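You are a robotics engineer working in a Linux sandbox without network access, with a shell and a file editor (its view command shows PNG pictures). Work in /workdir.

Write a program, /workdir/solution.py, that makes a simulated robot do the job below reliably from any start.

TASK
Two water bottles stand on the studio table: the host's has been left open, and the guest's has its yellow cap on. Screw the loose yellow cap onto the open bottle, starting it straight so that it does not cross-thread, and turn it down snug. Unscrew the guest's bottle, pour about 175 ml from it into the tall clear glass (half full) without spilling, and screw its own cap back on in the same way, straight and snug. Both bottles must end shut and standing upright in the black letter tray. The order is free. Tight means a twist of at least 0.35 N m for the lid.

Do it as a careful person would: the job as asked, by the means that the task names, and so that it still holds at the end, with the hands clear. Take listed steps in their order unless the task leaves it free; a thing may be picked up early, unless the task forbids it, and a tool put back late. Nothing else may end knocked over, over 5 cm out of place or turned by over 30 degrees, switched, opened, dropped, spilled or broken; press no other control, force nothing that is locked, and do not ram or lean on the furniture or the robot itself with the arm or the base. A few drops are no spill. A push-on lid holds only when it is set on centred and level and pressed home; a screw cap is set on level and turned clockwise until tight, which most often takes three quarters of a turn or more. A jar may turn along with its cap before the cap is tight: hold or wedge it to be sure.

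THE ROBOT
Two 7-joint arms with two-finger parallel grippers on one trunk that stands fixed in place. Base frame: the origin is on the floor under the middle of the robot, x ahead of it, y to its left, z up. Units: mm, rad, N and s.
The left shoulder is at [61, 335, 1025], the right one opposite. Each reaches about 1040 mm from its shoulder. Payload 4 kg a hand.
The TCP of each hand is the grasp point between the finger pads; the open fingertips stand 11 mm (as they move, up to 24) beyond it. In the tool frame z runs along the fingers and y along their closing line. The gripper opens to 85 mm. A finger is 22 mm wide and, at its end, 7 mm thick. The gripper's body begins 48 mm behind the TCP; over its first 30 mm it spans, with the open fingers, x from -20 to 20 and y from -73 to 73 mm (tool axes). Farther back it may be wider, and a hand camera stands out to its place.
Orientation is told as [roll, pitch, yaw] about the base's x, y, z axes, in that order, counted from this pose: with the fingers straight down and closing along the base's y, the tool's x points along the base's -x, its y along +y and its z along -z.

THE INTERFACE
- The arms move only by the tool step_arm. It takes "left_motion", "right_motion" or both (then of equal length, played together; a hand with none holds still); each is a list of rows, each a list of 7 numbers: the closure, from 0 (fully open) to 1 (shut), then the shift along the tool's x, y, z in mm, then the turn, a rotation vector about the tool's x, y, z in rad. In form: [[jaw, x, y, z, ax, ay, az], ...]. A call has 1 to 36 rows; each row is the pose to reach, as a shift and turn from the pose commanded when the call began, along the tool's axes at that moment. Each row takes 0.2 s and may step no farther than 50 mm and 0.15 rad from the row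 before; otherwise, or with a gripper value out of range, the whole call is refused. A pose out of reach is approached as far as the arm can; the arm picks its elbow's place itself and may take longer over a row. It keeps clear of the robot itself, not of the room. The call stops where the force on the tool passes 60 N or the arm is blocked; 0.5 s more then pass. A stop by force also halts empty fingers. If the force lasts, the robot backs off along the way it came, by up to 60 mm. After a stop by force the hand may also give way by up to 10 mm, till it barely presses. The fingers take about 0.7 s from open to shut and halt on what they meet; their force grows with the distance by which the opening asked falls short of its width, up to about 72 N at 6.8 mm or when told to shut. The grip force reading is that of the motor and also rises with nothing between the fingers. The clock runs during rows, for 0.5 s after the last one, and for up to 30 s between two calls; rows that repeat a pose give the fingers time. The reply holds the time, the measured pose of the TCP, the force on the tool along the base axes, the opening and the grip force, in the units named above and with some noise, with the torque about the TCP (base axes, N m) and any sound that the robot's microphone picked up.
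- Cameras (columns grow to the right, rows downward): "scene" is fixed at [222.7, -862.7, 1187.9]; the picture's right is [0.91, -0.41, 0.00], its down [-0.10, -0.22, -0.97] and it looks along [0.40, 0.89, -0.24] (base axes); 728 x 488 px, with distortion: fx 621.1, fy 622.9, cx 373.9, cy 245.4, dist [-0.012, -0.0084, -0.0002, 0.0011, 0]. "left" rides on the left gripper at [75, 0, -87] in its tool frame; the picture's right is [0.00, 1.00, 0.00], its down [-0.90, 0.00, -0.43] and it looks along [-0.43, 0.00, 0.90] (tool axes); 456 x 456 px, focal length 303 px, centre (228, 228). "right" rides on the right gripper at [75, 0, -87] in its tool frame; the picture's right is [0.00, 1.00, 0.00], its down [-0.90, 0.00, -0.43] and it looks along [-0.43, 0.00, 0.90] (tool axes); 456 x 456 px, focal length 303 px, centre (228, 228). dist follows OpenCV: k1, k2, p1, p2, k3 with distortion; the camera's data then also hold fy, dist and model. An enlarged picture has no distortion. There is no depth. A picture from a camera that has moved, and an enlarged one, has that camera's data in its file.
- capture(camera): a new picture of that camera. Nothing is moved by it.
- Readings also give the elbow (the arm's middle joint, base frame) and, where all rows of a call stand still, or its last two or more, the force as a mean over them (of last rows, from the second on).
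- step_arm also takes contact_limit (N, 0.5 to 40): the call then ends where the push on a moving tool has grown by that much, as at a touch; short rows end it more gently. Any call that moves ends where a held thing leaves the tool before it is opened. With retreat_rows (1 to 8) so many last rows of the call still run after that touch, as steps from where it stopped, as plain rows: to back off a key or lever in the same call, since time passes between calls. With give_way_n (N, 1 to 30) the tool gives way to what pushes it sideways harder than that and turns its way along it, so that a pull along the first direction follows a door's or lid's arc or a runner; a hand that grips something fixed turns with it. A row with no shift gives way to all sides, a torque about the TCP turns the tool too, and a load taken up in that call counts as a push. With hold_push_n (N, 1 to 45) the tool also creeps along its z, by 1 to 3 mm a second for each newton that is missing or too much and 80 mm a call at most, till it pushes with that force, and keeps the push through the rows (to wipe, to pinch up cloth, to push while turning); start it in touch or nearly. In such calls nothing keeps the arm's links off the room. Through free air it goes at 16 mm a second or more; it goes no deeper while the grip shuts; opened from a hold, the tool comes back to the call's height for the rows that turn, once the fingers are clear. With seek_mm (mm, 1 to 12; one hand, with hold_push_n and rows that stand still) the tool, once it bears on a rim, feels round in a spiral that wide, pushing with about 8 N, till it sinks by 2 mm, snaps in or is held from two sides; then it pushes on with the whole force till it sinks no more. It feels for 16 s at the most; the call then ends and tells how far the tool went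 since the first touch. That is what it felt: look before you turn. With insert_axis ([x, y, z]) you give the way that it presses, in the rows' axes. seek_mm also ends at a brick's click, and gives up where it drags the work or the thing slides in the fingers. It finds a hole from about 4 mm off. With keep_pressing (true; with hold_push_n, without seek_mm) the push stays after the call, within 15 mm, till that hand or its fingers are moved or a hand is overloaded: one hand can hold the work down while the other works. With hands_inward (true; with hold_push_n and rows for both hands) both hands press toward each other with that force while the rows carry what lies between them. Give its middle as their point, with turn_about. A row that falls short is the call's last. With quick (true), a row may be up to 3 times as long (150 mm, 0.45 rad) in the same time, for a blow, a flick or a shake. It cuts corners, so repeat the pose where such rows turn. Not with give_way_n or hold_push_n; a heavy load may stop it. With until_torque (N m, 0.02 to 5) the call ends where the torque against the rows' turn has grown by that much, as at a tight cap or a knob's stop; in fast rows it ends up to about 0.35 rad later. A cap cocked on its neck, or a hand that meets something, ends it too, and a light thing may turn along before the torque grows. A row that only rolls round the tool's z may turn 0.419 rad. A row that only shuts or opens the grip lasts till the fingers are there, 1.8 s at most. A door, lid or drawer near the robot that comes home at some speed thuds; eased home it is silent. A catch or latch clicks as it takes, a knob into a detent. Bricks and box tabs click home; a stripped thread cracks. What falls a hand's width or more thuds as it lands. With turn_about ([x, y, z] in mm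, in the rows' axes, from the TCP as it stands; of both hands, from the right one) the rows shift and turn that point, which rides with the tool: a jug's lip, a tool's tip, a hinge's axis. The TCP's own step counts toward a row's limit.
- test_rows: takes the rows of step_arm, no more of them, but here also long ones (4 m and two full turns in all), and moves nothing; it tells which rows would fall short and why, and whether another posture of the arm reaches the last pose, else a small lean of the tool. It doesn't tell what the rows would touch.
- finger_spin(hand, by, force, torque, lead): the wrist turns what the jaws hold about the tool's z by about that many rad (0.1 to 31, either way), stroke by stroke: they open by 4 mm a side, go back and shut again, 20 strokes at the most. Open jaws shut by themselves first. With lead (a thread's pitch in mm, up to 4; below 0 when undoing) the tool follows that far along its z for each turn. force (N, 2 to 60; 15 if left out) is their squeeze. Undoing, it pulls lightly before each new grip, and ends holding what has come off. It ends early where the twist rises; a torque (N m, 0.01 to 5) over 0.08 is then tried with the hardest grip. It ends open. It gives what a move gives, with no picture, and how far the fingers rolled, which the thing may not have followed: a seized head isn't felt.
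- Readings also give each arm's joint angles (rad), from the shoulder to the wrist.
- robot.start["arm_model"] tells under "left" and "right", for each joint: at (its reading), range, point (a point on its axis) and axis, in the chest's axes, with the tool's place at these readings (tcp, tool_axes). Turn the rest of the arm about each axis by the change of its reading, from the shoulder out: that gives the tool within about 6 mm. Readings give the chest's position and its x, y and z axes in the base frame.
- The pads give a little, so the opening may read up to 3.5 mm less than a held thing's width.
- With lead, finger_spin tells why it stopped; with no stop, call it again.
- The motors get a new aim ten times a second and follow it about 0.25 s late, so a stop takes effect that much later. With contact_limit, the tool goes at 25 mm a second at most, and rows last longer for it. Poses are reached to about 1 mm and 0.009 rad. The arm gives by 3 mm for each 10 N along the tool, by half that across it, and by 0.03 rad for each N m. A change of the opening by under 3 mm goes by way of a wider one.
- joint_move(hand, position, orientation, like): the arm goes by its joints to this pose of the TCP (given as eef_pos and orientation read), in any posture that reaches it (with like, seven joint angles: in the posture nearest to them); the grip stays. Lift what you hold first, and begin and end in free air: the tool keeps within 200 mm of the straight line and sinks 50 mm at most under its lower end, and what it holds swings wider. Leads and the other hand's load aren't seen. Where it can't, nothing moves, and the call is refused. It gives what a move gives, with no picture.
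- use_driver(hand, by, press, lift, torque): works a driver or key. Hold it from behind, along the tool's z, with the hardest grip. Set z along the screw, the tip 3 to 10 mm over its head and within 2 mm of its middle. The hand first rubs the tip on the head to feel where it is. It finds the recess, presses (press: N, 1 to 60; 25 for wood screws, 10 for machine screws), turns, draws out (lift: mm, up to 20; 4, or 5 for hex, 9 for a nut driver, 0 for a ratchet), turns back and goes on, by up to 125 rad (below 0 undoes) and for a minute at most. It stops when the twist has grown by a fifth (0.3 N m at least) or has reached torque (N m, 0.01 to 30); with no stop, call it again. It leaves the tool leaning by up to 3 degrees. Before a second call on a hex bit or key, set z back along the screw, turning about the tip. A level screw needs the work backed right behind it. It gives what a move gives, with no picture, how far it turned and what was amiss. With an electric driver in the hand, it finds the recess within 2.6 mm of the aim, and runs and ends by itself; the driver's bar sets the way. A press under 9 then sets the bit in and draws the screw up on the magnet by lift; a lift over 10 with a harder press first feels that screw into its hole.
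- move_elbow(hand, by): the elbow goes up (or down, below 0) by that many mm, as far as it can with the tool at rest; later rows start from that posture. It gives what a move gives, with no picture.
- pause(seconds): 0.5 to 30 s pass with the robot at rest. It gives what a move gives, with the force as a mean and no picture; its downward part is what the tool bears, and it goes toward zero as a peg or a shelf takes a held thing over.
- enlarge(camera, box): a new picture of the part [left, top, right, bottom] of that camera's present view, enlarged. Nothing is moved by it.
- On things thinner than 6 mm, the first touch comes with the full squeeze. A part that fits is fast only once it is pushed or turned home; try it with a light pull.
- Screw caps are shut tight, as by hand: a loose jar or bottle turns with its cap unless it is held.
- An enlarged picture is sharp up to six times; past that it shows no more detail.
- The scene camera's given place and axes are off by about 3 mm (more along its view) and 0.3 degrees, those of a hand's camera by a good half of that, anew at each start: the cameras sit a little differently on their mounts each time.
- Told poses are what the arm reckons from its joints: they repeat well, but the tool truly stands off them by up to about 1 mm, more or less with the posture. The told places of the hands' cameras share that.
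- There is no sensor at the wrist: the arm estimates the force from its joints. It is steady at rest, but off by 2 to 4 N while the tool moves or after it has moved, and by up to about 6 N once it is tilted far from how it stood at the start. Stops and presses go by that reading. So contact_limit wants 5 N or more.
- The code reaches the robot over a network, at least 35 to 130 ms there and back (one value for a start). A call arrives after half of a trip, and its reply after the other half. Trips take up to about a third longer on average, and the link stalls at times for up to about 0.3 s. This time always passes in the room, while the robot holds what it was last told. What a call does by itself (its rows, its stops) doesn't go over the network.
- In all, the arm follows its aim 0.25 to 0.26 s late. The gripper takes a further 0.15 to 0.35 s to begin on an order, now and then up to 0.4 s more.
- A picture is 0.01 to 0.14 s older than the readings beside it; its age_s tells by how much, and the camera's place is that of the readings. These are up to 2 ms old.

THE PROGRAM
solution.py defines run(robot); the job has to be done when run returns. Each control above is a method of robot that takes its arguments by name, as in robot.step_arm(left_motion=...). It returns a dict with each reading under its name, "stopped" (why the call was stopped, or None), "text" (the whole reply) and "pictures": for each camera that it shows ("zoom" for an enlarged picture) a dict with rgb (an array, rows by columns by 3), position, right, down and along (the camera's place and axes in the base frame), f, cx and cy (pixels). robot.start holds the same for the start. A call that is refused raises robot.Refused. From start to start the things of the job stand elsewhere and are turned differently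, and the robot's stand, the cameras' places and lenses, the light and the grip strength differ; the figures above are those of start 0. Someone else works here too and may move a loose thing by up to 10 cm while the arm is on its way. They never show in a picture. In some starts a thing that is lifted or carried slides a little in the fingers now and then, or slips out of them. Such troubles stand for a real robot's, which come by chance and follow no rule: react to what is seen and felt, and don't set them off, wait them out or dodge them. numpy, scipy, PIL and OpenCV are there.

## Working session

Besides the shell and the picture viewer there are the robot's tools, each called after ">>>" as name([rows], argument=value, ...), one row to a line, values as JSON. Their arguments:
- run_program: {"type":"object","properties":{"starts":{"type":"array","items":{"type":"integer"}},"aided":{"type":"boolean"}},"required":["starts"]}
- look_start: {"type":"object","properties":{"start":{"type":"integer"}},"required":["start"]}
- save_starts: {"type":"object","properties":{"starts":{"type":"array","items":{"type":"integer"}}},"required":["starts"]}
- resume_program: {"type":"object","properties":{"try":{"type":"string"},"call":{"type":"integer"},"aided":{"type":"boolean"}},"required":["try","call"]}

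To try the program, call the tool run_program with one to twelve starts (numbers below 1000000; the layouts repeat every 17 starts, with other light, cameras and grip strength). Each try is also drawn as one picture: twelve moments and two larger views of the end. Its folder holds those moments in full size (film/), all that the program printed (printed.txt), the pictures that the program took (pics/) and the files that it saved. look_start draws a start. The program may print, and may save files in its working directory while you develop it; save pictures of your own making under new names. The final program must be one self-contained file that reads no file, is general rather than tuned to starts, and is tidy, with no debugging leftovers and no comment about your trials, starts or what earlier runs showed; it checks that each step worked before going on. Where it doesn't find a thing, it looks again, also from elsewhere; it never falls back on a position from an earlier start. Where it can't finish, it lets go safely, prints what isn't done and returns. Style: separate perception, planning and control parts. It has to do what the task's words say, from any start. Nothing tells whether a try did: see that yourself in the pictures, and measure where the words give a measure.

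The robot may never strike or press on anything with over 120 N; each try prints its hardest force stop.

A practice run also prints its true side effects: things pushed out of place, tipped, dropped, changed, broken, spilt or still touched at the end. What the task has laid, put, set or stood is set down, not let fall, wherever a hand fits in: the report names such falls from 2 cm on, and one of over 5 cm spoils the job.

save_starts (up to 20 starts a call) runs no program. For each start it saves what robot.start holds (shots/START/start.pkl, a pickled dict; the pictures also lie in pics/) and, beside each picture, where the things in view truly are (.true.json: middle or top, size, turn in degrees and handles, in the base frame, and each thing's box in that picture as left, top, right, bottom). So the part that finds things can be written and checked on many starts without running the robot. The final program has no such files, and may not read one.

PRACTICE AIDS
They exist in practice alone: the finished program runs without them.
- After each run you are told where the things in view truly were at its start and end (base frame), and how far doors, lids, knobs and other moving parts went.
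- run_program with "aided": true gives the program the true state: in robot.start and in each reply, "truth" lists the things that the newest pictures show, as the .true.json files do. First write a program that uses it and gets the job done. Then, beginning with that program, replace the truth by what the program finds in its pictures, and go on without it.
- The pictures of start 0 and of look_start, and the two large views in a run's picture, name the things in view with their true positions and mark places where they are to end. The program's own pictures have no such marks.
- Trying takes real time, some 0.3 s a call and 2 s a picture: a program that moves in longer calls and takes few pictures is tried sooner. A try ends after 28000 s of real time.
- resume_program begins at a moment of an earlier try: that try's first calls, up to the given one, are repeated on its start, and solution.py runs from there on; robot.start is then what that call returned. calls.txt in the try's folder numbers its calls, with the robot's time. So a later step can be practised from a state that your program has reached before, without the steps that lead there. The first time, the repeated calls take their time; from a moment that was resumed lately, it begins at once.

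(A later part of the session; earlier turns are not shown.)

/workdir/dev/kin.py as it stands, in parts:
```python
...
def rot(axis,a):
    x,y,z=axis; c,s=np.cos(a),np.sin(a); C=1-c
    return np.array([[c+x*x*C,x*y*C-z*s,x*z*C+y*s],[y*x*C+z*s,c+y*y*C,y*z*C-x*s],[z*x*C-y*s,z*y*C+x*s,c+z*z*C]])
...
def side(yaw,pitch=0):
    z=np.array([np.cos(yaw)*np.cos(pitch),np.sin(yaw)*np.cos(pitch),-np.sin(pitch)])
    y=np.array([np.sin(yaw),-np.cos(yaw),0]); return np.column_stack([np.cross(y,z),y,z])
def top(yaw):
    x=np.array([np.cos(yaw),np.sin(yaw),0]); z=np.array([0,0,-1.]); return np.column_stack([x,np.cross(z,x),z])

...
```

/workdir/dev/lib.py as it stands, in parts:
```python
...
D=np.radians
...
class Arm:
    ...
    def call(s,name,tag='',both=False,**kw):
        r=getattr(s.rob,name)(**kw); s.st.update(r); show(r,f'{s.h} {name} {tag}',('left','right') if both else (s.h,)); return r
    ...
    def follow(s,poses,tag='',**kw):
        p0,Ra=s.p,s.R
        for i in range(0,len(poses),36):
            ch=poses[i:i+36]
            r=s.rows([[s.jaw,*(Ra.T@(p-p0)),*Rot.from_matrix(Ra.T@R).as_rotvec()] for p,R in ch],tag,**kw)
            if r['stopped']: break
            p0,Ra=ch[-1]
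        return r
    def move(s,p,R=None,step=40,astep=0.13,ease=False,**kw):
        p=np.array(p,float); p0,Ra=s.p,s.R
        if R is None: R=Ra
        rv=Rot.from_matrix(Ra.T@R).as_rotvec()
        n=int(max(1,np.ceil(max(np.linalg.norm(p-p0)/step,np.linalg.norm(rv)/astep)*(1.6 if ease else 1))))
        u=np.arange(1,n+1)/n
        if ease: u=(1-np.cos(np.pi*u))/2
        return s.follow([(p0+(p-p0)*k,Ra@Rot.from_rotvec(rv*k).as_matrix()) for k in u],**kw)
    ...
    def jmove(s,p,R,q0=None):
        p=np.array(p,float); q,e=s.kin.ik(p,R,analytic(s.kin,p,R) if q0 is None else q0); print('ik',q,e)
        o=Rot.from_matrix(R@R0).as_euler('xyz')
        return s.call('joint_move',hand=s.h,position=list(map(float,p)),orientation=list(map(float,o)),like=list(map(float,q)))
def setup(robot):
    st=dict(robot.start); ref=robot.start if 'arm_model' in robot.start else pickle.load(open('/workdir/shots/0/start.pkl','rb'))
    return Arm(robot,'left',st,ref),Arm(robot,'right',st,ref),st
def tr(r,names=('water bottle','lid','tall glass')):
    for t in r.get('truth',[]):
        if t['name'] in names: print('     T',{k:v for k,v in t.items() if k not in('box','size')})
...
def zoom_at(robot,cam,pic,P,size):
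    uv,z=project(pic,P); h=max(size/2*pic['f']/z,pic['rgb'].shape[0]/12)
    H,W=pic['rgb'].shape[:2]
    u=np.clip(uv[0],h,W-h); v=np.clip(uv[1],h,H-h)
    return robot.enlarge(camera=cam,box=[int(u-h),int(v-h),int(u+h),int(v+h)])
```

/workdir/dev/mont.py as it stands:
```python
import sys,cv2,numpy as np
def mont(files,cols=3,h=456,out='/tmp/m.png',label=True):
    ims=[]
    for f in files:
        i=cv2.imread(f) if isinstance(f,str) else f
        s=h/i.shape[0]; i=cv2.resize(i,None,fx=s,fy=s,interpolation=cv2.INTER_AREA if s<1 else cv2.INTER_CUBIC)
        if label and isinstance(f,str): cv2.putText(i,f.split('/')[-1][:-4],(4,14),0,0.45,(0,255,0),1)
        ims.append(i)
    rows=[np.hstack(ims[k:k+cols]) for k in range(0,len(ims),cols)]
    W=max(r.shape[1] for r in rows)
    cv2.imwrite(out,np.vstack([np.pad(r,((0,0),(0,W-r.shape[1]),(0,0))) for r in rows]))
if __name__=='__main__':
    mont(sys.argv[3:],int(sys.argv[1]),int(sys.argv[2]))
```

View /workdir/runs/006_start0/film.png

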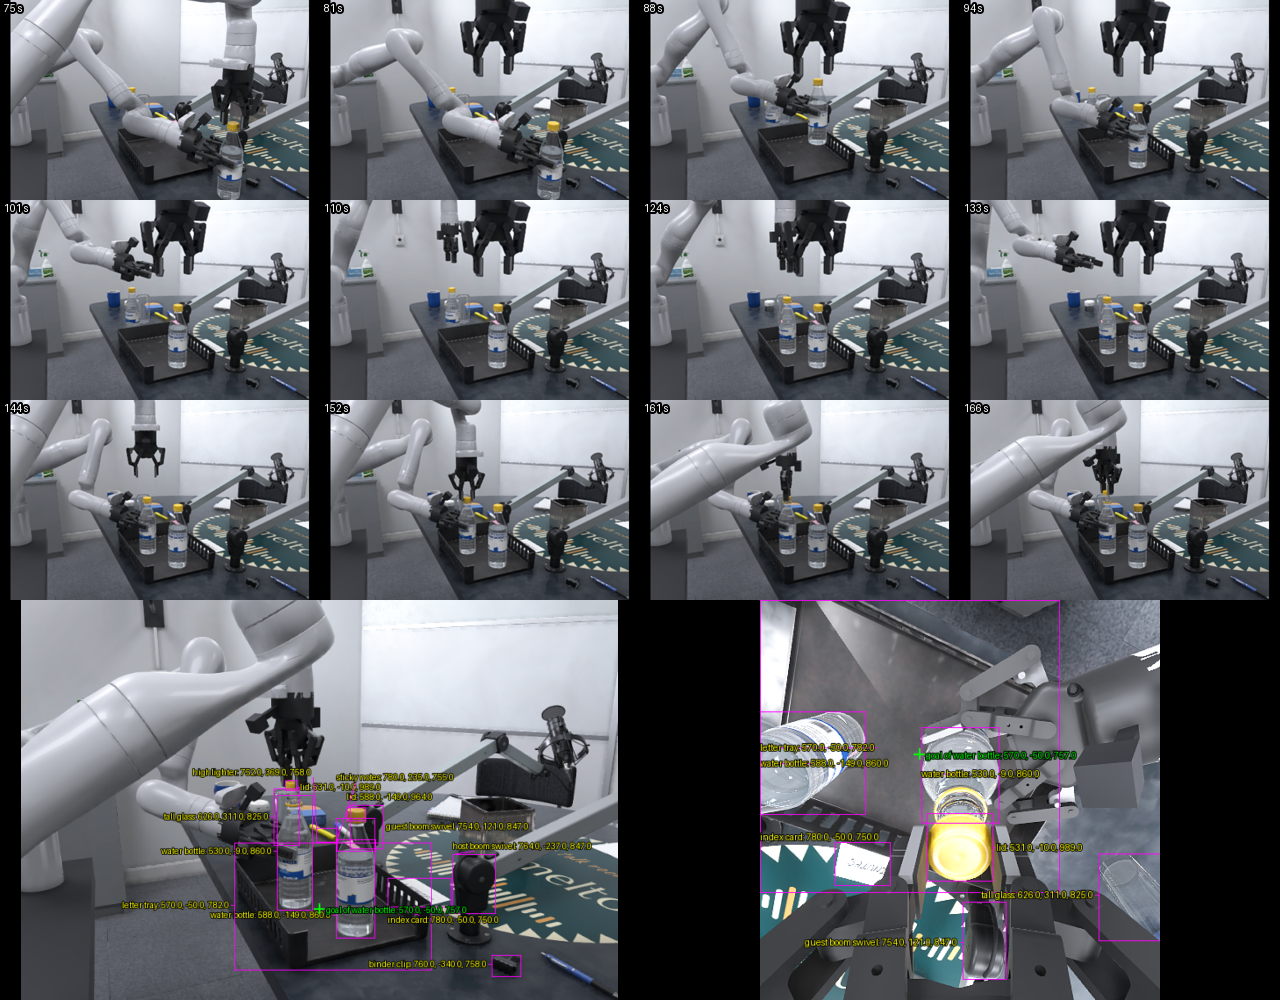

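```bash
cd /workdir; cat > solution.py <<'E'
import sys; sys.path.insert(0,'/workdir/dev')
from lib import *
def run(robot):
    L,R,st=setup(robot); sc=pickle.load(open('/workdir/shots/0/start.pkl','rb'))['pictures']['scene']
    def cap(c):
        r=robot.capture(camera=c); tr(r); return r['pictures'][c]
    R.jaw=0.73; L.jaw=0.35
    G=np.array([626,311,750.])
    R.move(R.p+[0,0,60]); R.move([450,-250,1100],top(D(180)+0.4))
    yaw=D(-50); h=np.array([np.cos(yaw),np.sin(yaw),0]); u=-np.cross(h,[0,0,1.]); up=np.array([0,0,1.])
    def pose(phi):
        Q=rot(h,-phi); a=Q@up; n=np.cos(phi)*u-np.sin(phi)*up
        M=G+up*(150+np.interp(phi,[D(60),D(78)],[32,20]))-u*8-12*n
        M[2]=max(M[2],790+213*np.cos(phi)+32*np.sin(phi))
        M=M-u*np.interp(phi,[0,D(50)],[70,0])
        return M-97*a,Q@side(yaw,D(12))
    L.move(L.p+[0,0,165],ease=True); cap('left')
    p,S=pose(0); L.move([p[0],p[1],1035],S,ease=True,step=30)
    R.jmove([600,30,1060],side(D(85),D(25))); rp=cap('right'); zoom_at(robot,'right',rp,G+[0,0,80],190)
    L.move(*pose(D(25)),ease=True,step=30)
    last=25
    for deg in (45,55,60,65,70,74,77,80,82,84):
        n=int(max(2,(deg-last)/(1.0 if deg>50 else 3)))
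        L.follow([pose(D(x)) for x in np.linspace(last,deg,n+1)[1:]],tag=str(deg)); last=deg
        L.call('pause',seconds=2.5)
        rp=cap('right'); zoom_at(robot,'right',rp,G+[0,0,80],190)
        if deg in (60,74,84): cap('left'); zoom_at(robot,'scene',sc,G+[0,0,110],260)
    L.call('pause',seconds=5); zoom_at(robot,'right',rp,G+[0,0,80],190)
    L.follow([pose(D(x)) for x in np.linspace(last,25,16)[1:]]); cap('left')
    rp=cap('right'); zoom_at(robot,'right',rp,G+[0,0,80],190); zoom_at(robot,'scene',sc,G+[0,0,110],260)
E
```

```text
(no output)
```

>>> resume_program(try="runs/006_start0", call=120, aided=true)

```text
start 0: the program ran to its end; ended at 245 s after 62 calls; force stops 0; side effects: water is still touched; water/cap is still touched; picture: runs/007_start0/film.png
truly, at the start (base frame, mm): water bottle middle [648.0, -359.0, 856.0], turned 138.0 degrees; letter tray middle [570.0, -50.0, 782.0], turned 0.0 degrees; water bottle middle [537.0, 204.0, 856.0], turned -65.0 degrees; tall glass middle [626.0, 311.0, 825.0], turned 60.0 degrees; lid middle [537.0, 204.0, 960.0], turned -65.0 degrees; guest boom swivel middle [754.0, 121.0, 847.0], turned to -0.0 degrees (shut 0.0, open 40.0)
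truly, at the end (base frame, mm): water bottle middle [588.0, -149.0, 860.0], turned 143.0 degrees; letter tray middle [570.0, -50.0, 782.0], turned 0.0 degrees; water bottle middle [547.0, 247.0, 894.0], turned -62.0 degrees; tall glass middle [626.0, 311.0, 825.0], turned 60.0 degrees; lid middle [601.0, 41.0, 1055.0], turned 156.0 degrees; lid middle [588.0, -149.0, 964.0], turned 4.0 degrees; guest boom swivel middle [754.0, 121.0, 847.0], turned to -0.0 degrees (shut 0.0, open 40.0); highlighter middle [752.0, 369.0, 758.0], turned 8.0 degrees; sticky notes middle [780.0, 235.0, 755.0], turned -84.0 degrees; highlighter cap middle [746.0, 416.0, 759.0], turned 8.0 degrees; marker pen middle [810.0, 360.0, 758.0], turned -5.0 degrees; marker pen cap middle [815.0, 406.0, 759.0], turned -5.0 degrees; sponge middle [760.0, 500.0, 766.0]; dial middle [630.0, 580.0, 798.0], turned to 0.0 degrees (shut 0.0, open 355.0); kitchen timer middle [630.0, 580.0, 767.0], turned -80.0 degrees; index card middle [780.0, -50.0, 750.0], its own corners [[739.0, 11.0, 750.0], [745.0, -116.0, 750.0], [821.0, -112.0, 750.0], [815.0, 15.0, 750.0]], 100% lying open
truly, parts that move: guest boom swivel turns from 0 (shut) to 40 (open) degrees: -0 at the start, -0 to -0 on the way, -0 at the end; host boom swivel turns from 0 (shut) to 40 (open) degrees: -0 at the start, -0 to -0 on the way, -0 at the end; guest boom arm turns from 0 (shut) to 45 (open) degrees: -0 at the start, -0 to -0 on the way, -0 at the end; dial turns from 0 (shut) to 355 (open) degrees: 0 at the start, 0 to 0 on the way, 0 at the end
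 971.0]}
     T {'name': 'tall glass', 'centre': [626.0, 311.0, 825.0], 'yaw': 60.0, 'tilt': 0, 'foot_top_z': [750.0, 900.0]}
     T {'name': 'lid', 'centre': [601.0, 41.0, 1055.0], 'yaw': 156.0, 'tilt': 66, 'foot_top_z': [1032.0, 1078.0]}
     T {'name': 'lid', 'centre': [588.0, -149.0, 964.0], 'yaw': 4.0, 'tilt': 0, 'foot_top_z': [957.0, 970.0]}
     T {'name': 'water bottle', 'centre': [588.0, -149.0, 860.0], 'yaw': 143.0, 'tilt': 0, 'foot_top_z': [754.0, 967.0]}
     T {'name': 'water bottle', 'centre': [531.0, 233.0, 920.0], 'yaw': -48.0, 'tilt': 84, 'foot_top_z': [870.0, 971.0]}
     T {'name': 'tall glass', 'centre': [626.0, 311.0, 825.0], 'yaw': 60.0, 'tilt': 0, 'foot_top_z': [750.0, 900.0]}
     T {'name': 'lid', 'centre': [601.0, 41.0, 1055.0], 'yaw': 156.0, 'tilt': 66, 'foot_top_z': [1032.0, 1078.0]}
     T {'name': 'lid', 'centre': [588.0, -149.0, 964.0], 'yaw': 4.0, 'tilt': 0, 'foot_top_z': [957.0, 970.0]}
[left pause ] t=240.1 stop=None
   l p=[544.8, 242.6, 921.7] o=[1.552, 0.103, -2.651] F=[-0.92, -1.38, -4.6] M=[0.23, -0.18, 0.37] w=61.2 g=55.9 q=[-0.883, 1.141, -0.536, 2.016, 1.763, -1.082, -1.595]
[left step_arm ] t=244.0 stop=None
   l p=[553.2, 250.5, 908.9] o=[1.145, 1.087, -2.918] F=[-0.3, -1.6, -2.7] M=[0.58, 0.08, 0.19] w=61.2 g=55.8 q=[-0.92, 1.047, -0.607, 2.117, 1.602, -0.86, -0.52]
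     T {'name': 'water bottle', 'centre': [588.0, -149.0, 860.0], 'yaw': 143.0, 'tilt': 0, 'foot_top_z': [754.0, 967.0]}
     T {'name': 'water bottle', 'centre': [547.0, 247.0, 894.0], 'yaw': -62.0, 'tilt': 25, 'foot_top_z': [780.0, 1008.0]}
     T {'name': 'tall glass', 'centre': [626.0, 311.0, 825.0], 'yaw': 60.0, 'tilt': 0, 'foot_top_z': [750.0, 900.0]}
     T {'name': 'lid', 'centre': [601.0, 41.0, 1055.0], 'yaw': 156.0, 'tilt': 66, 'foot_top_z': [1032.0, 1078.0]}
     T {'name': 'lid', 'centre': [588.0, -149.0, 964.0], 'yaw': 4.0, 'tilt': 0, 'foot_top_z': [957.0, 970.0]}
     T {'name': 'water bottle', 'centre': [588.0, -149.0, 860.0], 'yaw': 143.0, 'tilt': 0, 'foot_top_z': [754.0, 967.0]}
     T {'name': 'water bottle', 'centre': [547.0, 247.0, 894.0], 'yaw': -62.0, 'tilt': 25, 'foot_top_z': [780.0, 1008.0]}
     T {'name': 'tall glass', 'centre': [626.0, 311.0, 825.0], 'yaw': 60.0, 'tilt': 0, 'foot_top_z': [750.0, 900.0]}
     T {'name': 'lid', 'centre': [601.0, 41.0, 1055.0], 'yaw': 156.0, 'tilt': 66, 'foot_top_z': [1032.0, 1078.0]}
     T {'name': 'lid', 'centre': [588.0, -149.0, 964.0], 'yaw': 4.0, 'tilt': 0, 'foot_top_z': [957.0, 970.0]}
```

```bash
cd /workdir; grep -v "^     T" runs/007_start0/printed.txt | paste - - | sed 's/  */ /g' | cut -c1-250 | head -8;  grep -A1 "left pause" runs/007_start0/printed.txt | grep " l p" | cut -c1-200; P=runs/007_start0/pics; ls $P/*.png | xargs -n1 basename | tr '\n' ' '; python3 - <<'E'
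import sys,glob,cv2; sys.path.insert(0,'dev')
from mont import mont
fs=[f for f in sorted(glob.glob('runs/007_start0/pics/*zoom.png')) if cv2.imread(f).shape[1]==456]
mont(fs[-13:][:12],4,400)
E
```

```text
[right step_arm ] t=167.4 stop=None	 r p=[529.7, -10.0, 1067.4] o=[0.004, -0.003, 0.405] F=[-0.1, 1.5, -1.3] M=[-0.1, 0.03, -0.11] w=31.2 g=71.0 q=[0.192, 0.949, -1.443, 0.846, 1.011, 1.88, 2.459]
[right step_arm ] t=169.5 stop=None	 r p=[450.5, -250.3, 1099.9] o=[0.004, 0.004, 0.403] F=[1.2, -0.5, 0.6] M=[0.41, 0.23, -0.02] w=31.2 g=70.0 q=[-0.607, 0.799, -1.798, 1.424, 0.805, 1.836, 2.527]
[left step_arm ] t=171.6 stop=None	 l p=[530.1, -9.6, 1035.1] o=[0.002, 1.363, 2.364] F=[0.4, -2.0, -3.8] M=[0.48, 0.23, 0.24] w=61.6 g=56.8 q=[-0.04, 0.583, -0.667, 2.351, 0.178, -0.986, 0.295]
[left step_arm ] t=175.3 stop=None	 l p=[558.9, 252.9, 1034.4] o=[-0.003, 1.358, 2.269] F=[-1.4, -2.7, -5.0] M=[0.37, -0.09, 0.53] w=61.2 g=56.4 q=[-0.99, 0.668, -0.724, 2.175, 1.522, -0.866, -0.379]
ik [ 0.155 0.654 0.003 1.482 -1.304 1.151 2.025] 0.00017776460993650816	[right joint_move ] t=182.3 stop=None
 r p=[600.2, 30.0, 1060.4] o=[0.004, 1.134, -1.651] F=[-0.5, 3.1, 1.3] M=[-0.19, -0.2, -0.26] w=31.2 g=67.3 q=[0.134, 0.656, -0.03, 1.475, -1.286, 1.14, 2.019]	[left step_arm ] t=184.6 stop=None
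 l p=[554.1, 248.8, 908.5] o=[1.143, 1.091, -2.923] F=[-0.4, -1.5, -6.6] M=[0.2, -0.14, 0.35] w=61.2 g=56.2 q=[-0.911, 1.047, -0.6, 2.115, 1.599, -0.867, -0.517]	[left step_arm 45] t=186.4 stop=None
 l p=[554.9, 252.2, 894.0] o=[1.377, 0.766, -2.724] F=[0.4, -2.9, -6.6] M=[0.28, -0.29, 0.39] w=61.2 g=56.3 q=[-0.902, 1.126, -0.564, 2.037, 1.712, -0.937, -0.906]	[left pause ] t=189.5 stop=None
   l p=[555.0, 252.4, 894.2] o=[1.377, 0.766, -2.726] F=[-0.6, -2.44, -6.83] M=[0.26, -0.26, 0.47] w=61.2 g=56.3 q=[-0.902, 1.124, -0.564, 2.039, 1.71, -0.935, -0.904]
   l p=[553.8, 250.4, 886.4] o=[1.43, 0.593, -2.693] F=[0.21, -1.28, -4.77] M=[0.43, -0.09, 0.12] w=61.2 g=56.4 q=[-0.888, 1.159, -0.543, 2.011, 1.742, -0.97, -1.082]
   l p=[551.5, 247.8, 893.8] o=[1.447, 0.515, -2.691] F=[-1.17, -1.93, -6.59] M=[0.19, -0.29, 0.29] w=61.2 g=56.0 q=[-0.883, 1.143, -0.539, 2.007, 1.759, -0.99, -1.185]
   l p=[548.3, 245.8, 898.9] o=[1.473, 0.426, -2.672] F=[-0.18, -1.2, -4.99] M=[0.41, -0.03, 0.29] w=61.2 g=56.6 q=[-0.887, 1.147, -0.539, 2.018, 1.754, -1.007, -1.262]
   l p=[546.9, 244.6, 903.4] o=[1.496, 0.337, -2.67] F=[-1.07, -1.8, -5.35] M=[0.52, -0.14, 0.37] w=61.2 g=56.5 q=[-0.881, 1.147, -0.534, 2.009, 1.77, -1.031, -1.365]
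   l p=[545.9, 244.4, 907.6] o=[1.513, 0.274, -2.658] F=[-0.96, -0.83, -7.06] M=[0.16, -0.33, 0.16] w=61.2 g=56.4 q=[-0.885, 1.15, -0.536, 2.014, 1.763, -1.044, -1.415]
   l p=[545.7, 243.4, 911.1] o=[1.517, 0.22, -2.656] F=[0.46, -2.42, -6.76] M=[0.34, -0.17, 0.11] w=61.2 g=56.7 q=[-0.881, 1.141, -0.534, 2.018, 1.761, -1.051, -1.475]
   l p=[544.5, 242.9, 914.6] o=[1.539, 0.169, -2.66] F=[-1.8, -2.15, -4.45] M=[0.48, -0.19, 0.57] w=61.2 g=56.3 q=[-0.881, 1.15, -0.532, 2.007, 1.775, -1.073, -1.532]
   l p=[545.2, 243.3, 918.6] o=[1.539, 0.138, -2.653] F=[-1.08, -1.86, -5.62] M=[0.2, -0.28, 0.21] w=61.2 g=56.6 q=[-0.883, 1.14, -0.534, 2.014, 1.765, -1.073, -1.564]
   l p=[544.8, 242.6, 921.7] o=[1.552, 0.105, -2.651] F=[-0.91, -2.12, -4.91] M=[0.19, -0.16, 0.33] w=61.2 g=56.5 q=[-0.883, 1.141, -0.536, 2.016, 1.763, -1.082, -1.595]
   l p=[544.8, 242.6, 921.7] o=[1.552, 0.103, -2.651] F=[-0.92, -1.38, -4.6] M=[0.23, -0.18, 0.37] w=61.2 g=55.9 q=[-0.883, 1.141, -0.536, 2.016, 1.763, -1.082, -1.595]
148_left.png 153_left.png 157_right.png 158_zoom.png 162_right.png 163_zoom.png 167_right.png 168_zoom.png 171_right.png 172_zoom.png 173_left.png 174_zoom.png 178_right.png 179_zoom.png 182_right.png 183_zoom.png 187_right.png 188_zoom.png 189_left.png 190_zoom.png 193_right.png 194_zoom.png 197_right.png 198_zoom.png 202_right.png 203_zoom.png 206_right.png 207_zoom.png 208_left.png 209_zoom.png 211_zoom.png 214_left.png 215_right.png 216_zoom.png 217_zoom.png 
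```

View /tmp/m.png

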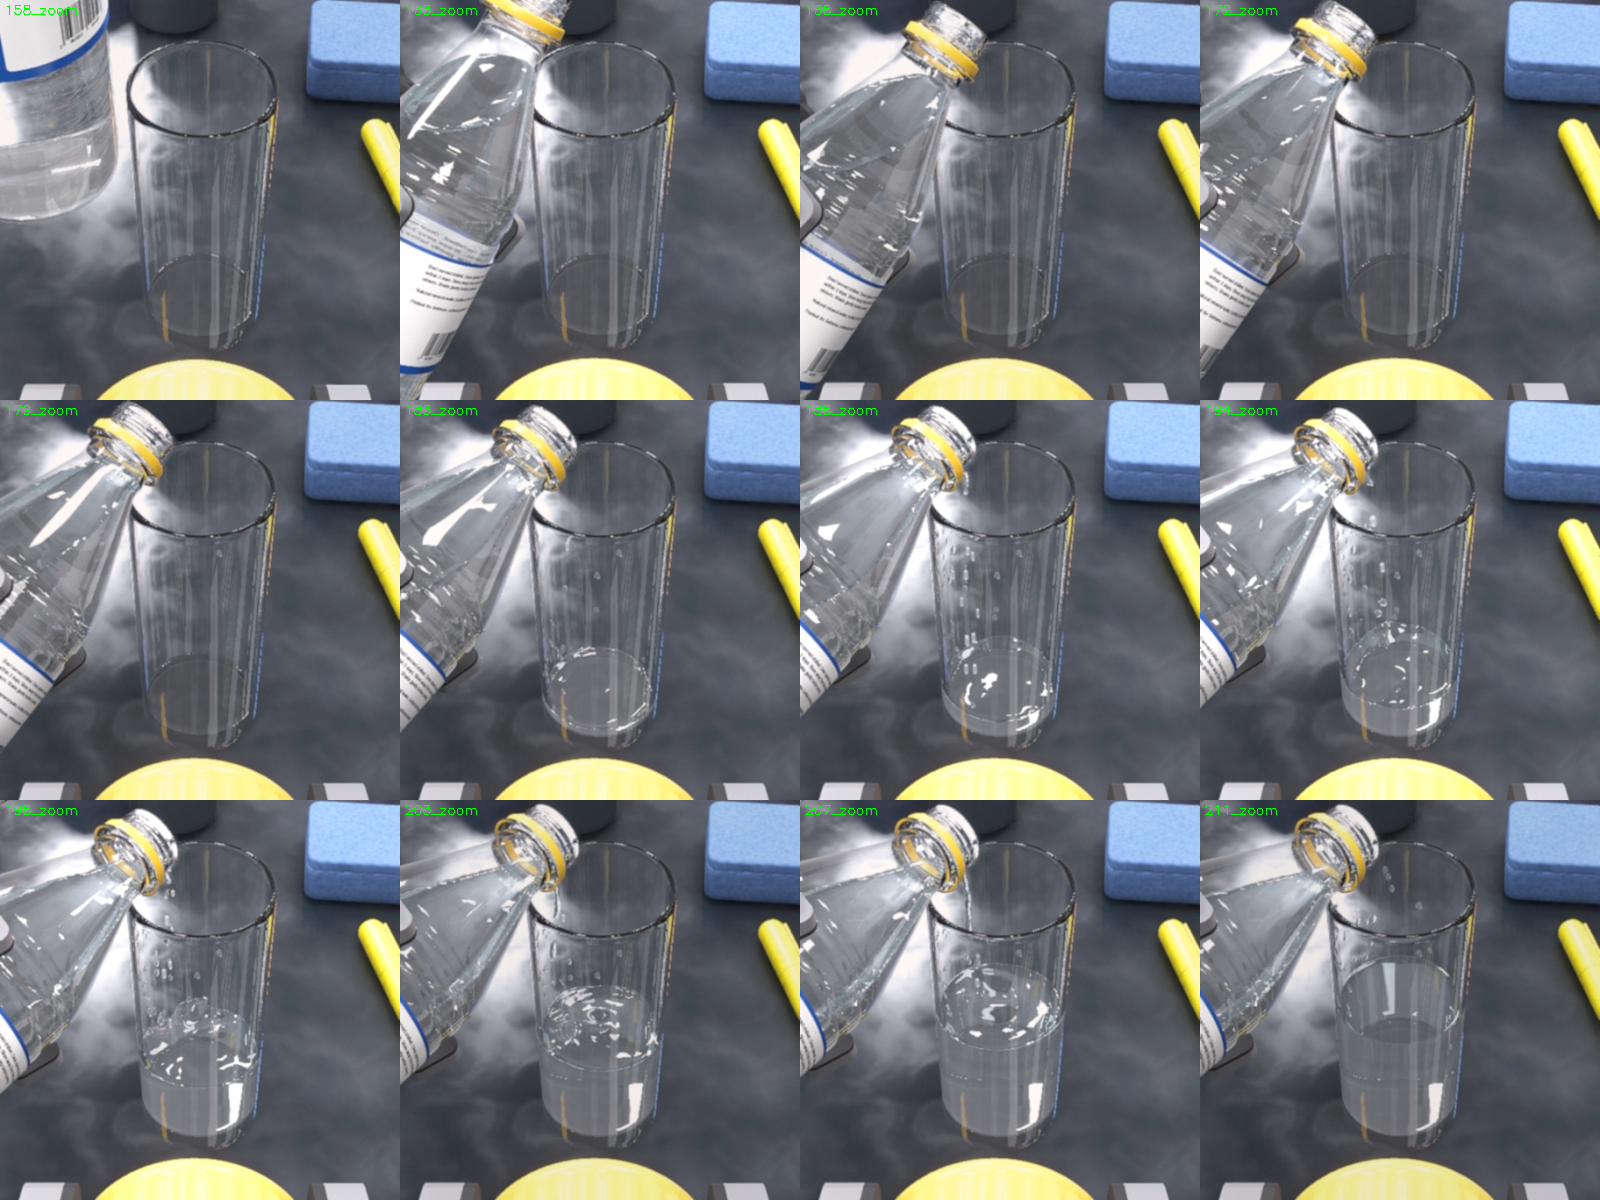

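```bash
cd /workdir; cat > dev/pics.py <<'E'
import json,cv2,numpy as np
def load(f):
    f=f[:-4] if f.endswith('.png') else f
    d=json.load(open(f+'.json')); d={k:(np.array(v) if isinstance(v,list) else v) for k,v in d.items()}
    d['rgb']=cv2.imread(f+'.png')[:,:,::-1].copy(); return d
def proj(pic,P):
    d=np.array(P,float)-pic['position']; z=d@pic['along']
    return np.stack([pic['cx']+pic['f']*(d@pic['right'])/z,pic['cy']+pic.get('fy',pic['f'])*(d@pic['down'])/z],-1)
def circ(c,r,n=72):
    a=np.linspace(0,2*np.pi,n,endpoint=False); return np.array(c,float)+r*np.stack([np.cos(a),np.sin(a),0*a],1)
def big(pic,s): return cv2.resize(pic['rgb'][:,:,::-1],None,fx=s,fy=s,interpolation=cv2.INTER_CUBIC)
def dots(im,pic,P,s,col=(0,0,255),r=1):
    for u,v in proj(pic,P)*s: cv2.circle(im,(int(u),int(v)),r,col,-1)
def unwrap(pic,c,half=45,z0=-10,z1=230,s=4,front=None):
    """picture resampled on the vertical plane through c facing the camera (or on the front of a cylinder)"""
    c=np.array(c,float); d=pic['position']-c; d[2]=0; d/=np.linalg.norm(d); e=np.array([-d[1],d[0],0])
    X,Z=np.meshgrid(np.arange(-half,half,1/s),np.arange(z1,z0,-1/s))
    P=c+X[...,None]*e+Z[...,None]*np.array([0,0,1.])
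    if front: P=P+np.sign(front)*np.sqrt(np.maximum(front**2-X**2,0))[...,None]*d
    uv=proj(pic,P).astype(np.float32)-0.5
    im=cv2.remap(pic['rgb'][:,:,::-1].copy(),uv[...,0],uv[...,1],cv2.INTER_CUBIC)
    return im
def ruler(im,half,z0,z1,s):
    for z in range(0,z1,10):
        y=int((z1-z)*s); cv2.line(im,(0,y),(14,y),(0,255,0),1); cv2.putText(im,str(z),(16,y+4),0,0.35,(0,255,0),1)
        for x in range(-30,31,10): cv2.circle(im,(int((x+half)*s),y),1,(0,0,255),-1)
    return im
E
cd dev; python3 - <<'E'
from pics import *
o=[]
for f,c,fr in [('../runs/002_start0/pics/008_zoom',[537,204,750],None),('../runs/002_start0/pics/006_zoom',[648,-359,750],None),('../runs/002_start0/pics/008_zoom',[626,311,750],None),('../runs/007_start0/pics/217_zoom',[626,311,750],None)]:
    o.append(ruler(unwrap(load(f),c,45,-15,230,4.5,fr),45,-15,230,4.5))
cv2.imwrite('/tmp/m.png',np.hstack(o))
E
```

```text
(no output)
```

View /tmp/m.png

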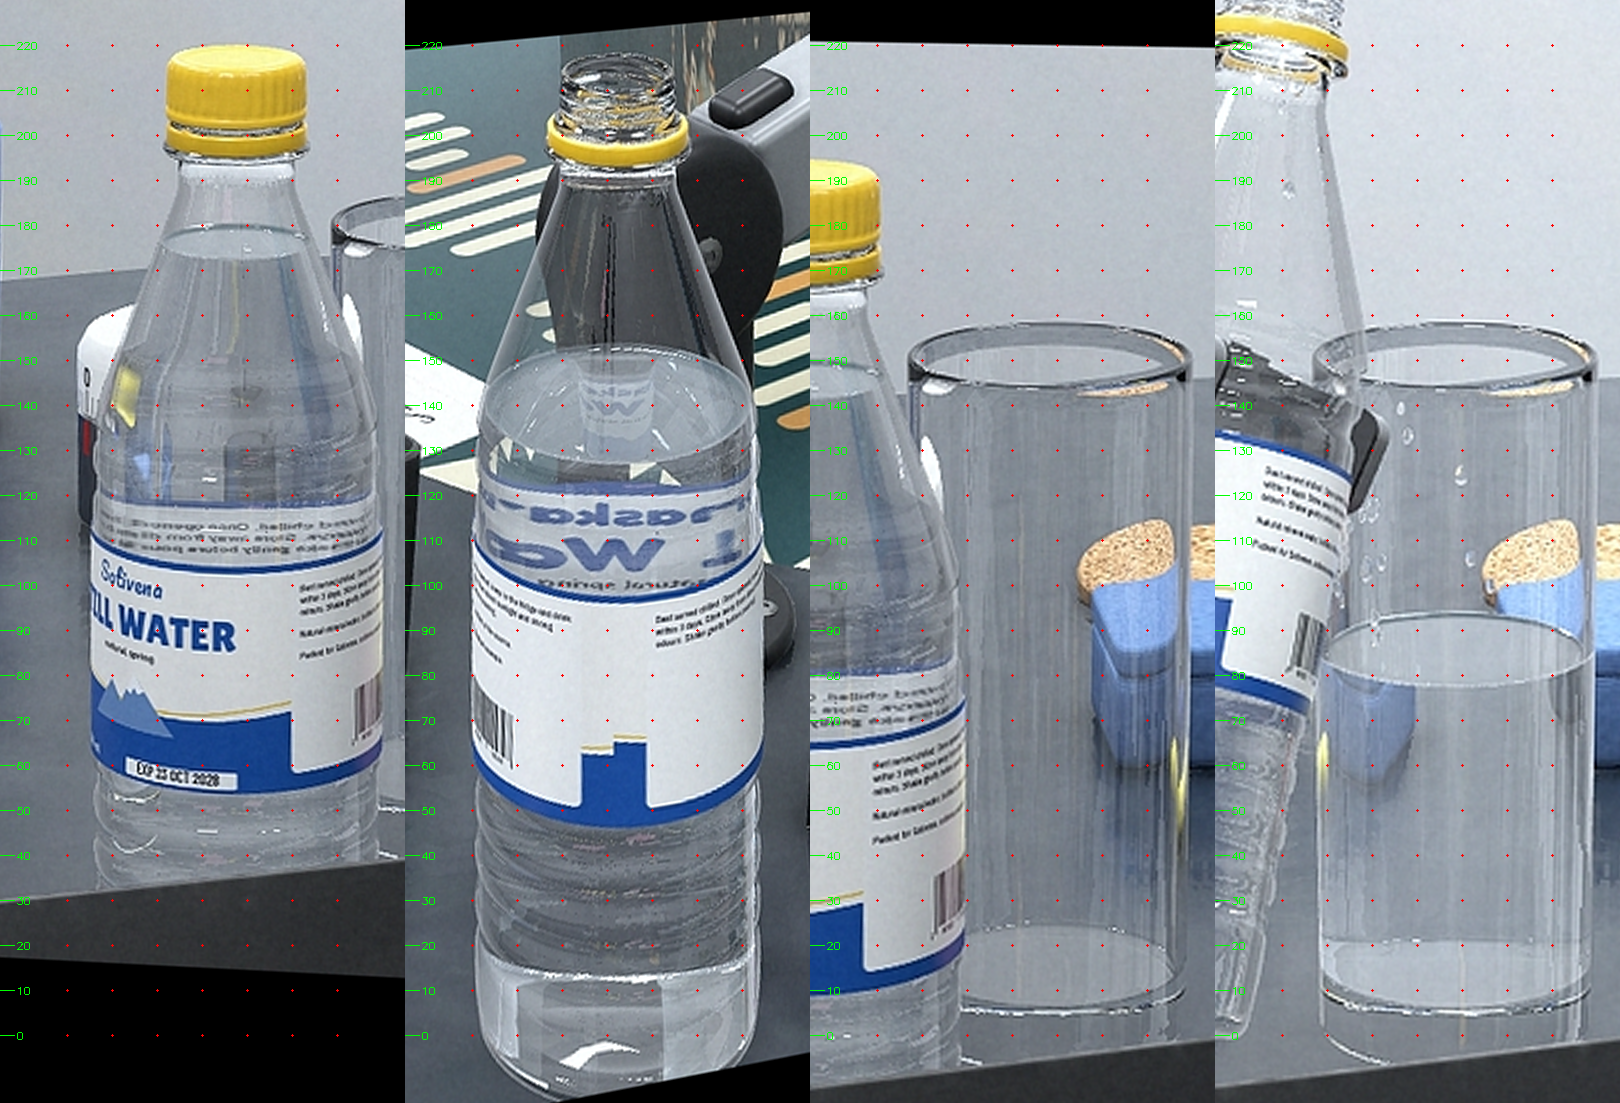

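```bash
cd /workdir/dev; python3 - <<'E'
from pics import *
prof=np.array([[1,24],[4,29],[12,31.5],[128,31.5],[138,30],[150,26],[175,17],[188,12],[196,10.8],[213,10.8]])
z=np.arange(1.25,213,0.5); r=np.interp(z,*prof.T)
def vol(phi):
    h=((213-z)*np.cos(phi)-10.8*np.sin(phi))/np.sin(phi); t=np.clip(h/r,-1,1)
    return (r*r*(np.pi/2+np.arcsin(t)+t*np.sqrt(1-t*t))).sum()*0.5/1000
V0=(np.pi*r*r)[z<175.5].sum()*.5/1000; print('V0',V0,'cap',(np.pi*r*r).sum()*.5/1000)
for d in (55,60,65,70,74,77,80,81,82,83,84,85,86): print(d,round(V0-vol(np.radians(d)),1),round(14+(V0-vol(np.radians(d)))/2.697,1))
ref=load('../runs/007_start0/pics/179_zoom')
o=[];o2=[]
for n in (188,194,198,203,207,211,216):
    p=load(f'../runs/007_start0/pics/{n}_zoom')
    o.append(ruler(unwrap(p,[626,311,750],38,-5,150,3,29.5),38,-5,150,3))
    p['rgb']=np.clip(128+3*(p['rgb'].astype(int)-ref['rgb']),0,255).astype(np.uint8)
    o2.append(ruler(unwrap(p,[626,311,750],38,-5,150,3,29.5),38,-5,150,3))
cv2.imwrite('/tmp/m.png',np.vstack([np.hstack(o),np.hstack(o2)]))
E
cd ..; stat -c '%y %n' runs/007_start0/pics/148_left.png runs/007_start0/pics/217_zoom.png runs/007_start0/film.png runs/007_start0/solution.py
```

```text
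V0 487.8508446073525 cap 505.5723787370756
55 -11.5 9.7
60 -8.4 10.9
65 0.5 14.2
70 19.0 21.1
74 45.0 30.7
77 76.5 42.4
80 126.7 61.0
81 147.2 68.6
82 168.9 76.6
83 191.3 84.9
84 214.3 93.4
85 237.5 102.1
86 260.9 110.7
1970-01-01 00:00:00.000000000 +0000 runs/007_start0/pics/148_left.png
1970-01-01 00:00:00.000000000 +0000 runs/007_start0/pics/217_zoom.png
1970-01-01 00:00:00.000000000 +0000 runs/007_start0/film.png
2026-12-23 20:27:20.630999127 +0000 runs/007_start0/solution.py
```

View /tmp/m.png

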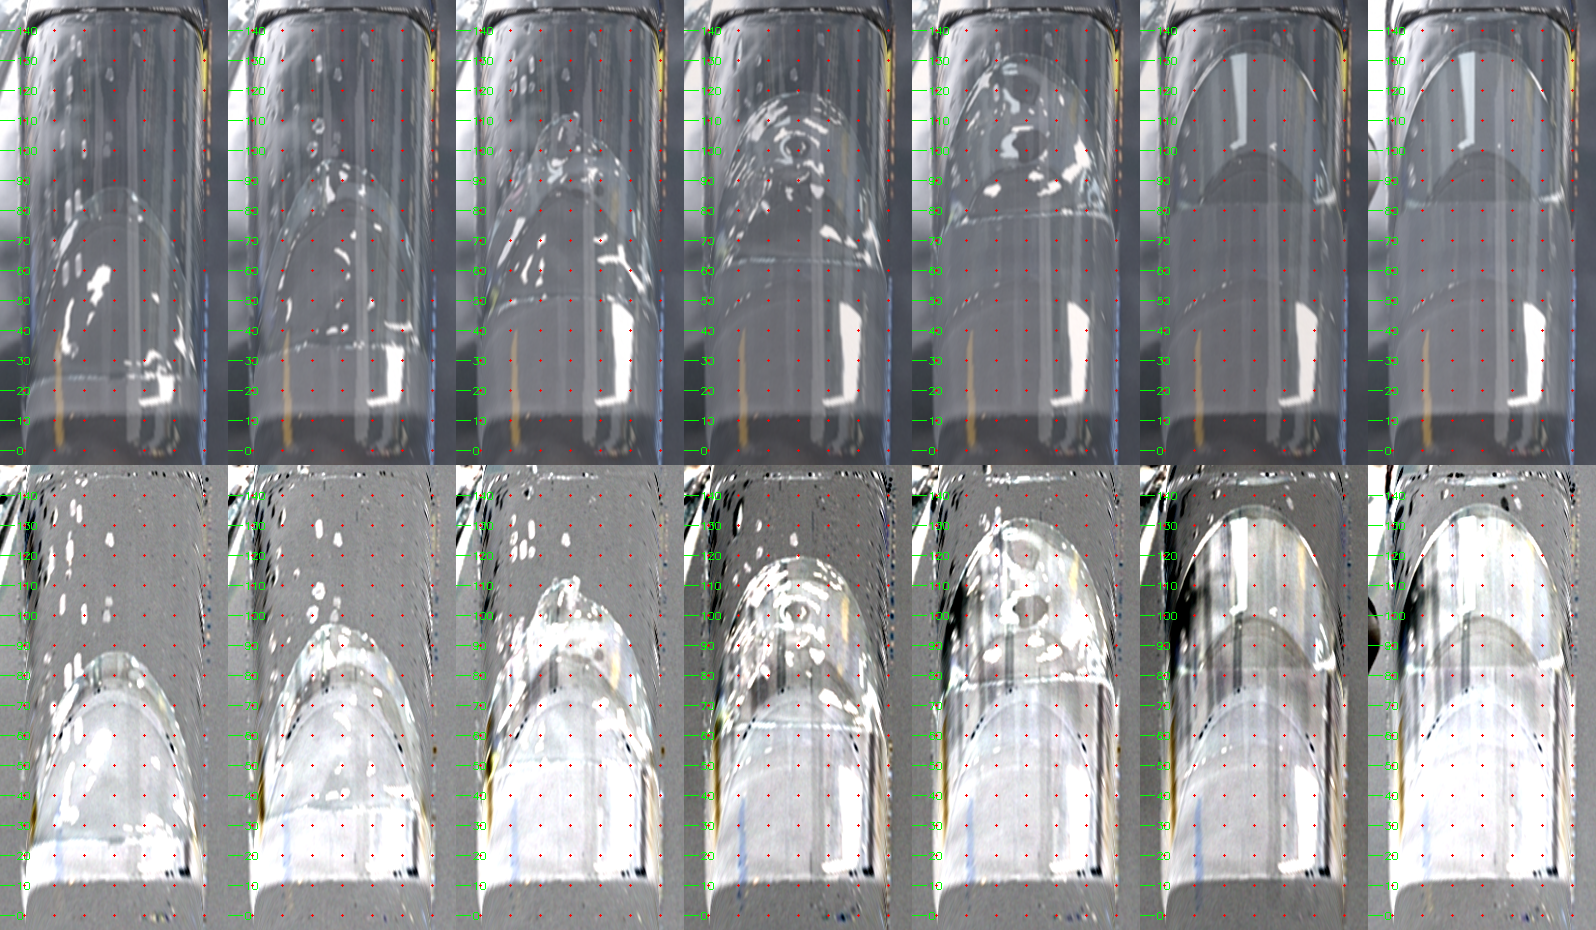

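```bash
cd /workdir; cat > solution.py <<'E'
import sys; sys.path.insert(0,'/workdir/dev')
from lib import *
import lib
lib.show=lambda r,tag,hands=None: r['stopped'] and print(tag,r['stopped'])
def run(robot):
    T0=time.time()
    L,R,st=setup(robot); out=[]
    def keep(tag,r,c):
        p=dict(r['pictures'][c]); p['tag']=tag; p['truth']=r['truth']; p['left']=(L.p,L.R); p['right_pose']=(R.p,R.R); out.append(p); return p
    def cap(c,tag): return keep(tag,robot.capture(camera=c),c)
    def zoom(c,tag,pic,P,size): return keep(tag,zoom_at(robot,c,pic,P,size),'zoom')
    def both(pl,Rl,pr,Rr):
        n=int(np.ceil(max(max(np.linalg.norm(np.array(p)-a.p)/45,Rot.from_matrix(a.R.T@Q).magnitude()/0.14) for a,p,Q in((L,pl,Rl),(R,pr,Rr)))))
        m={a.h+'_motion':[[0.,*map(float,a.R.T@(np.array(p)-a.p)*k/n),*map(float,Rot.from_matrix(a.R.T@Q).as_rotvec()*k/n)] for k in range(1,n+1)] for a,p,Q in((L,pl,Rl),(R,pr,Rr))}
        r=robot.step_arm(**m); st.update(r); print(np.linalg.norm(L.p-pl).round(1),np.linalg.norm(R.p-pr).round(1),r['stopped'])
    def find(name,f):
        return np.array([t['centre'] for p in out for t in p['truth'] if t['name']==name and f(t['centre'])][-1])
    for c in ('scene','left','right'): keep('start_'+c,robot.start,c)
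    L.jmove([400,140,1180],side(D(-15),D(60))); R.jmove([400,-150,1180],side(D(15),D(60)))
    cap('left','L1'); cap('right','R1')
    both([400,330,1180],side(0,D(60)),[400,-380,1180],side(0,D(60))); cap('left','L2'); cap('right','R2')
    C=find('lid',lambda c:c[2]<800); H=find('water bottle',lambda c:c[1]<-100); B=find('water bottle',lambda c:c[1]>0); G=find('tall glass',lambda c:True)
    both([400,520,1180],side(D(10),D(60)),[H[0]-30,H[1],1070],side(0,D(80))); cap('left','L3'); p=cap('right','Hclose'); zoom('right','Hzoom',p,[H[0],H[1],950],70)
    both([G[0]-60,G[1],1060],side(0,D(65)),[C[0],C[1],1070],top(0)); p=cap('left','Gclose'); zoom('left','Gzoom',p,[G[0],G[1],900],130); cap('right','Chigh')
    both([B[0],B[1],1060],top(0),[C[0],C[1],1071],top(0)); p=cap('left','Bclose'); zoom('left','Bzoom',p,[B[0],B[1],962],70)
    L.move([300,560,1200],top(0.3))
    d=np.array([np.cos(D(82)),np.sin(D(82)),0]); R.jmove(np.array([G[0],G[1],1080])-d*400,side(D(82),D(15)))
    p=cap('right','Gside'); zoom('right','Gsidezoom',p,[G[0],G[1],830],200)
    pickle.dump(out,open('data.pkl','wb'))
    print('wall',time.time()-T0,st['time'])
E
```

```text
(no output)
```

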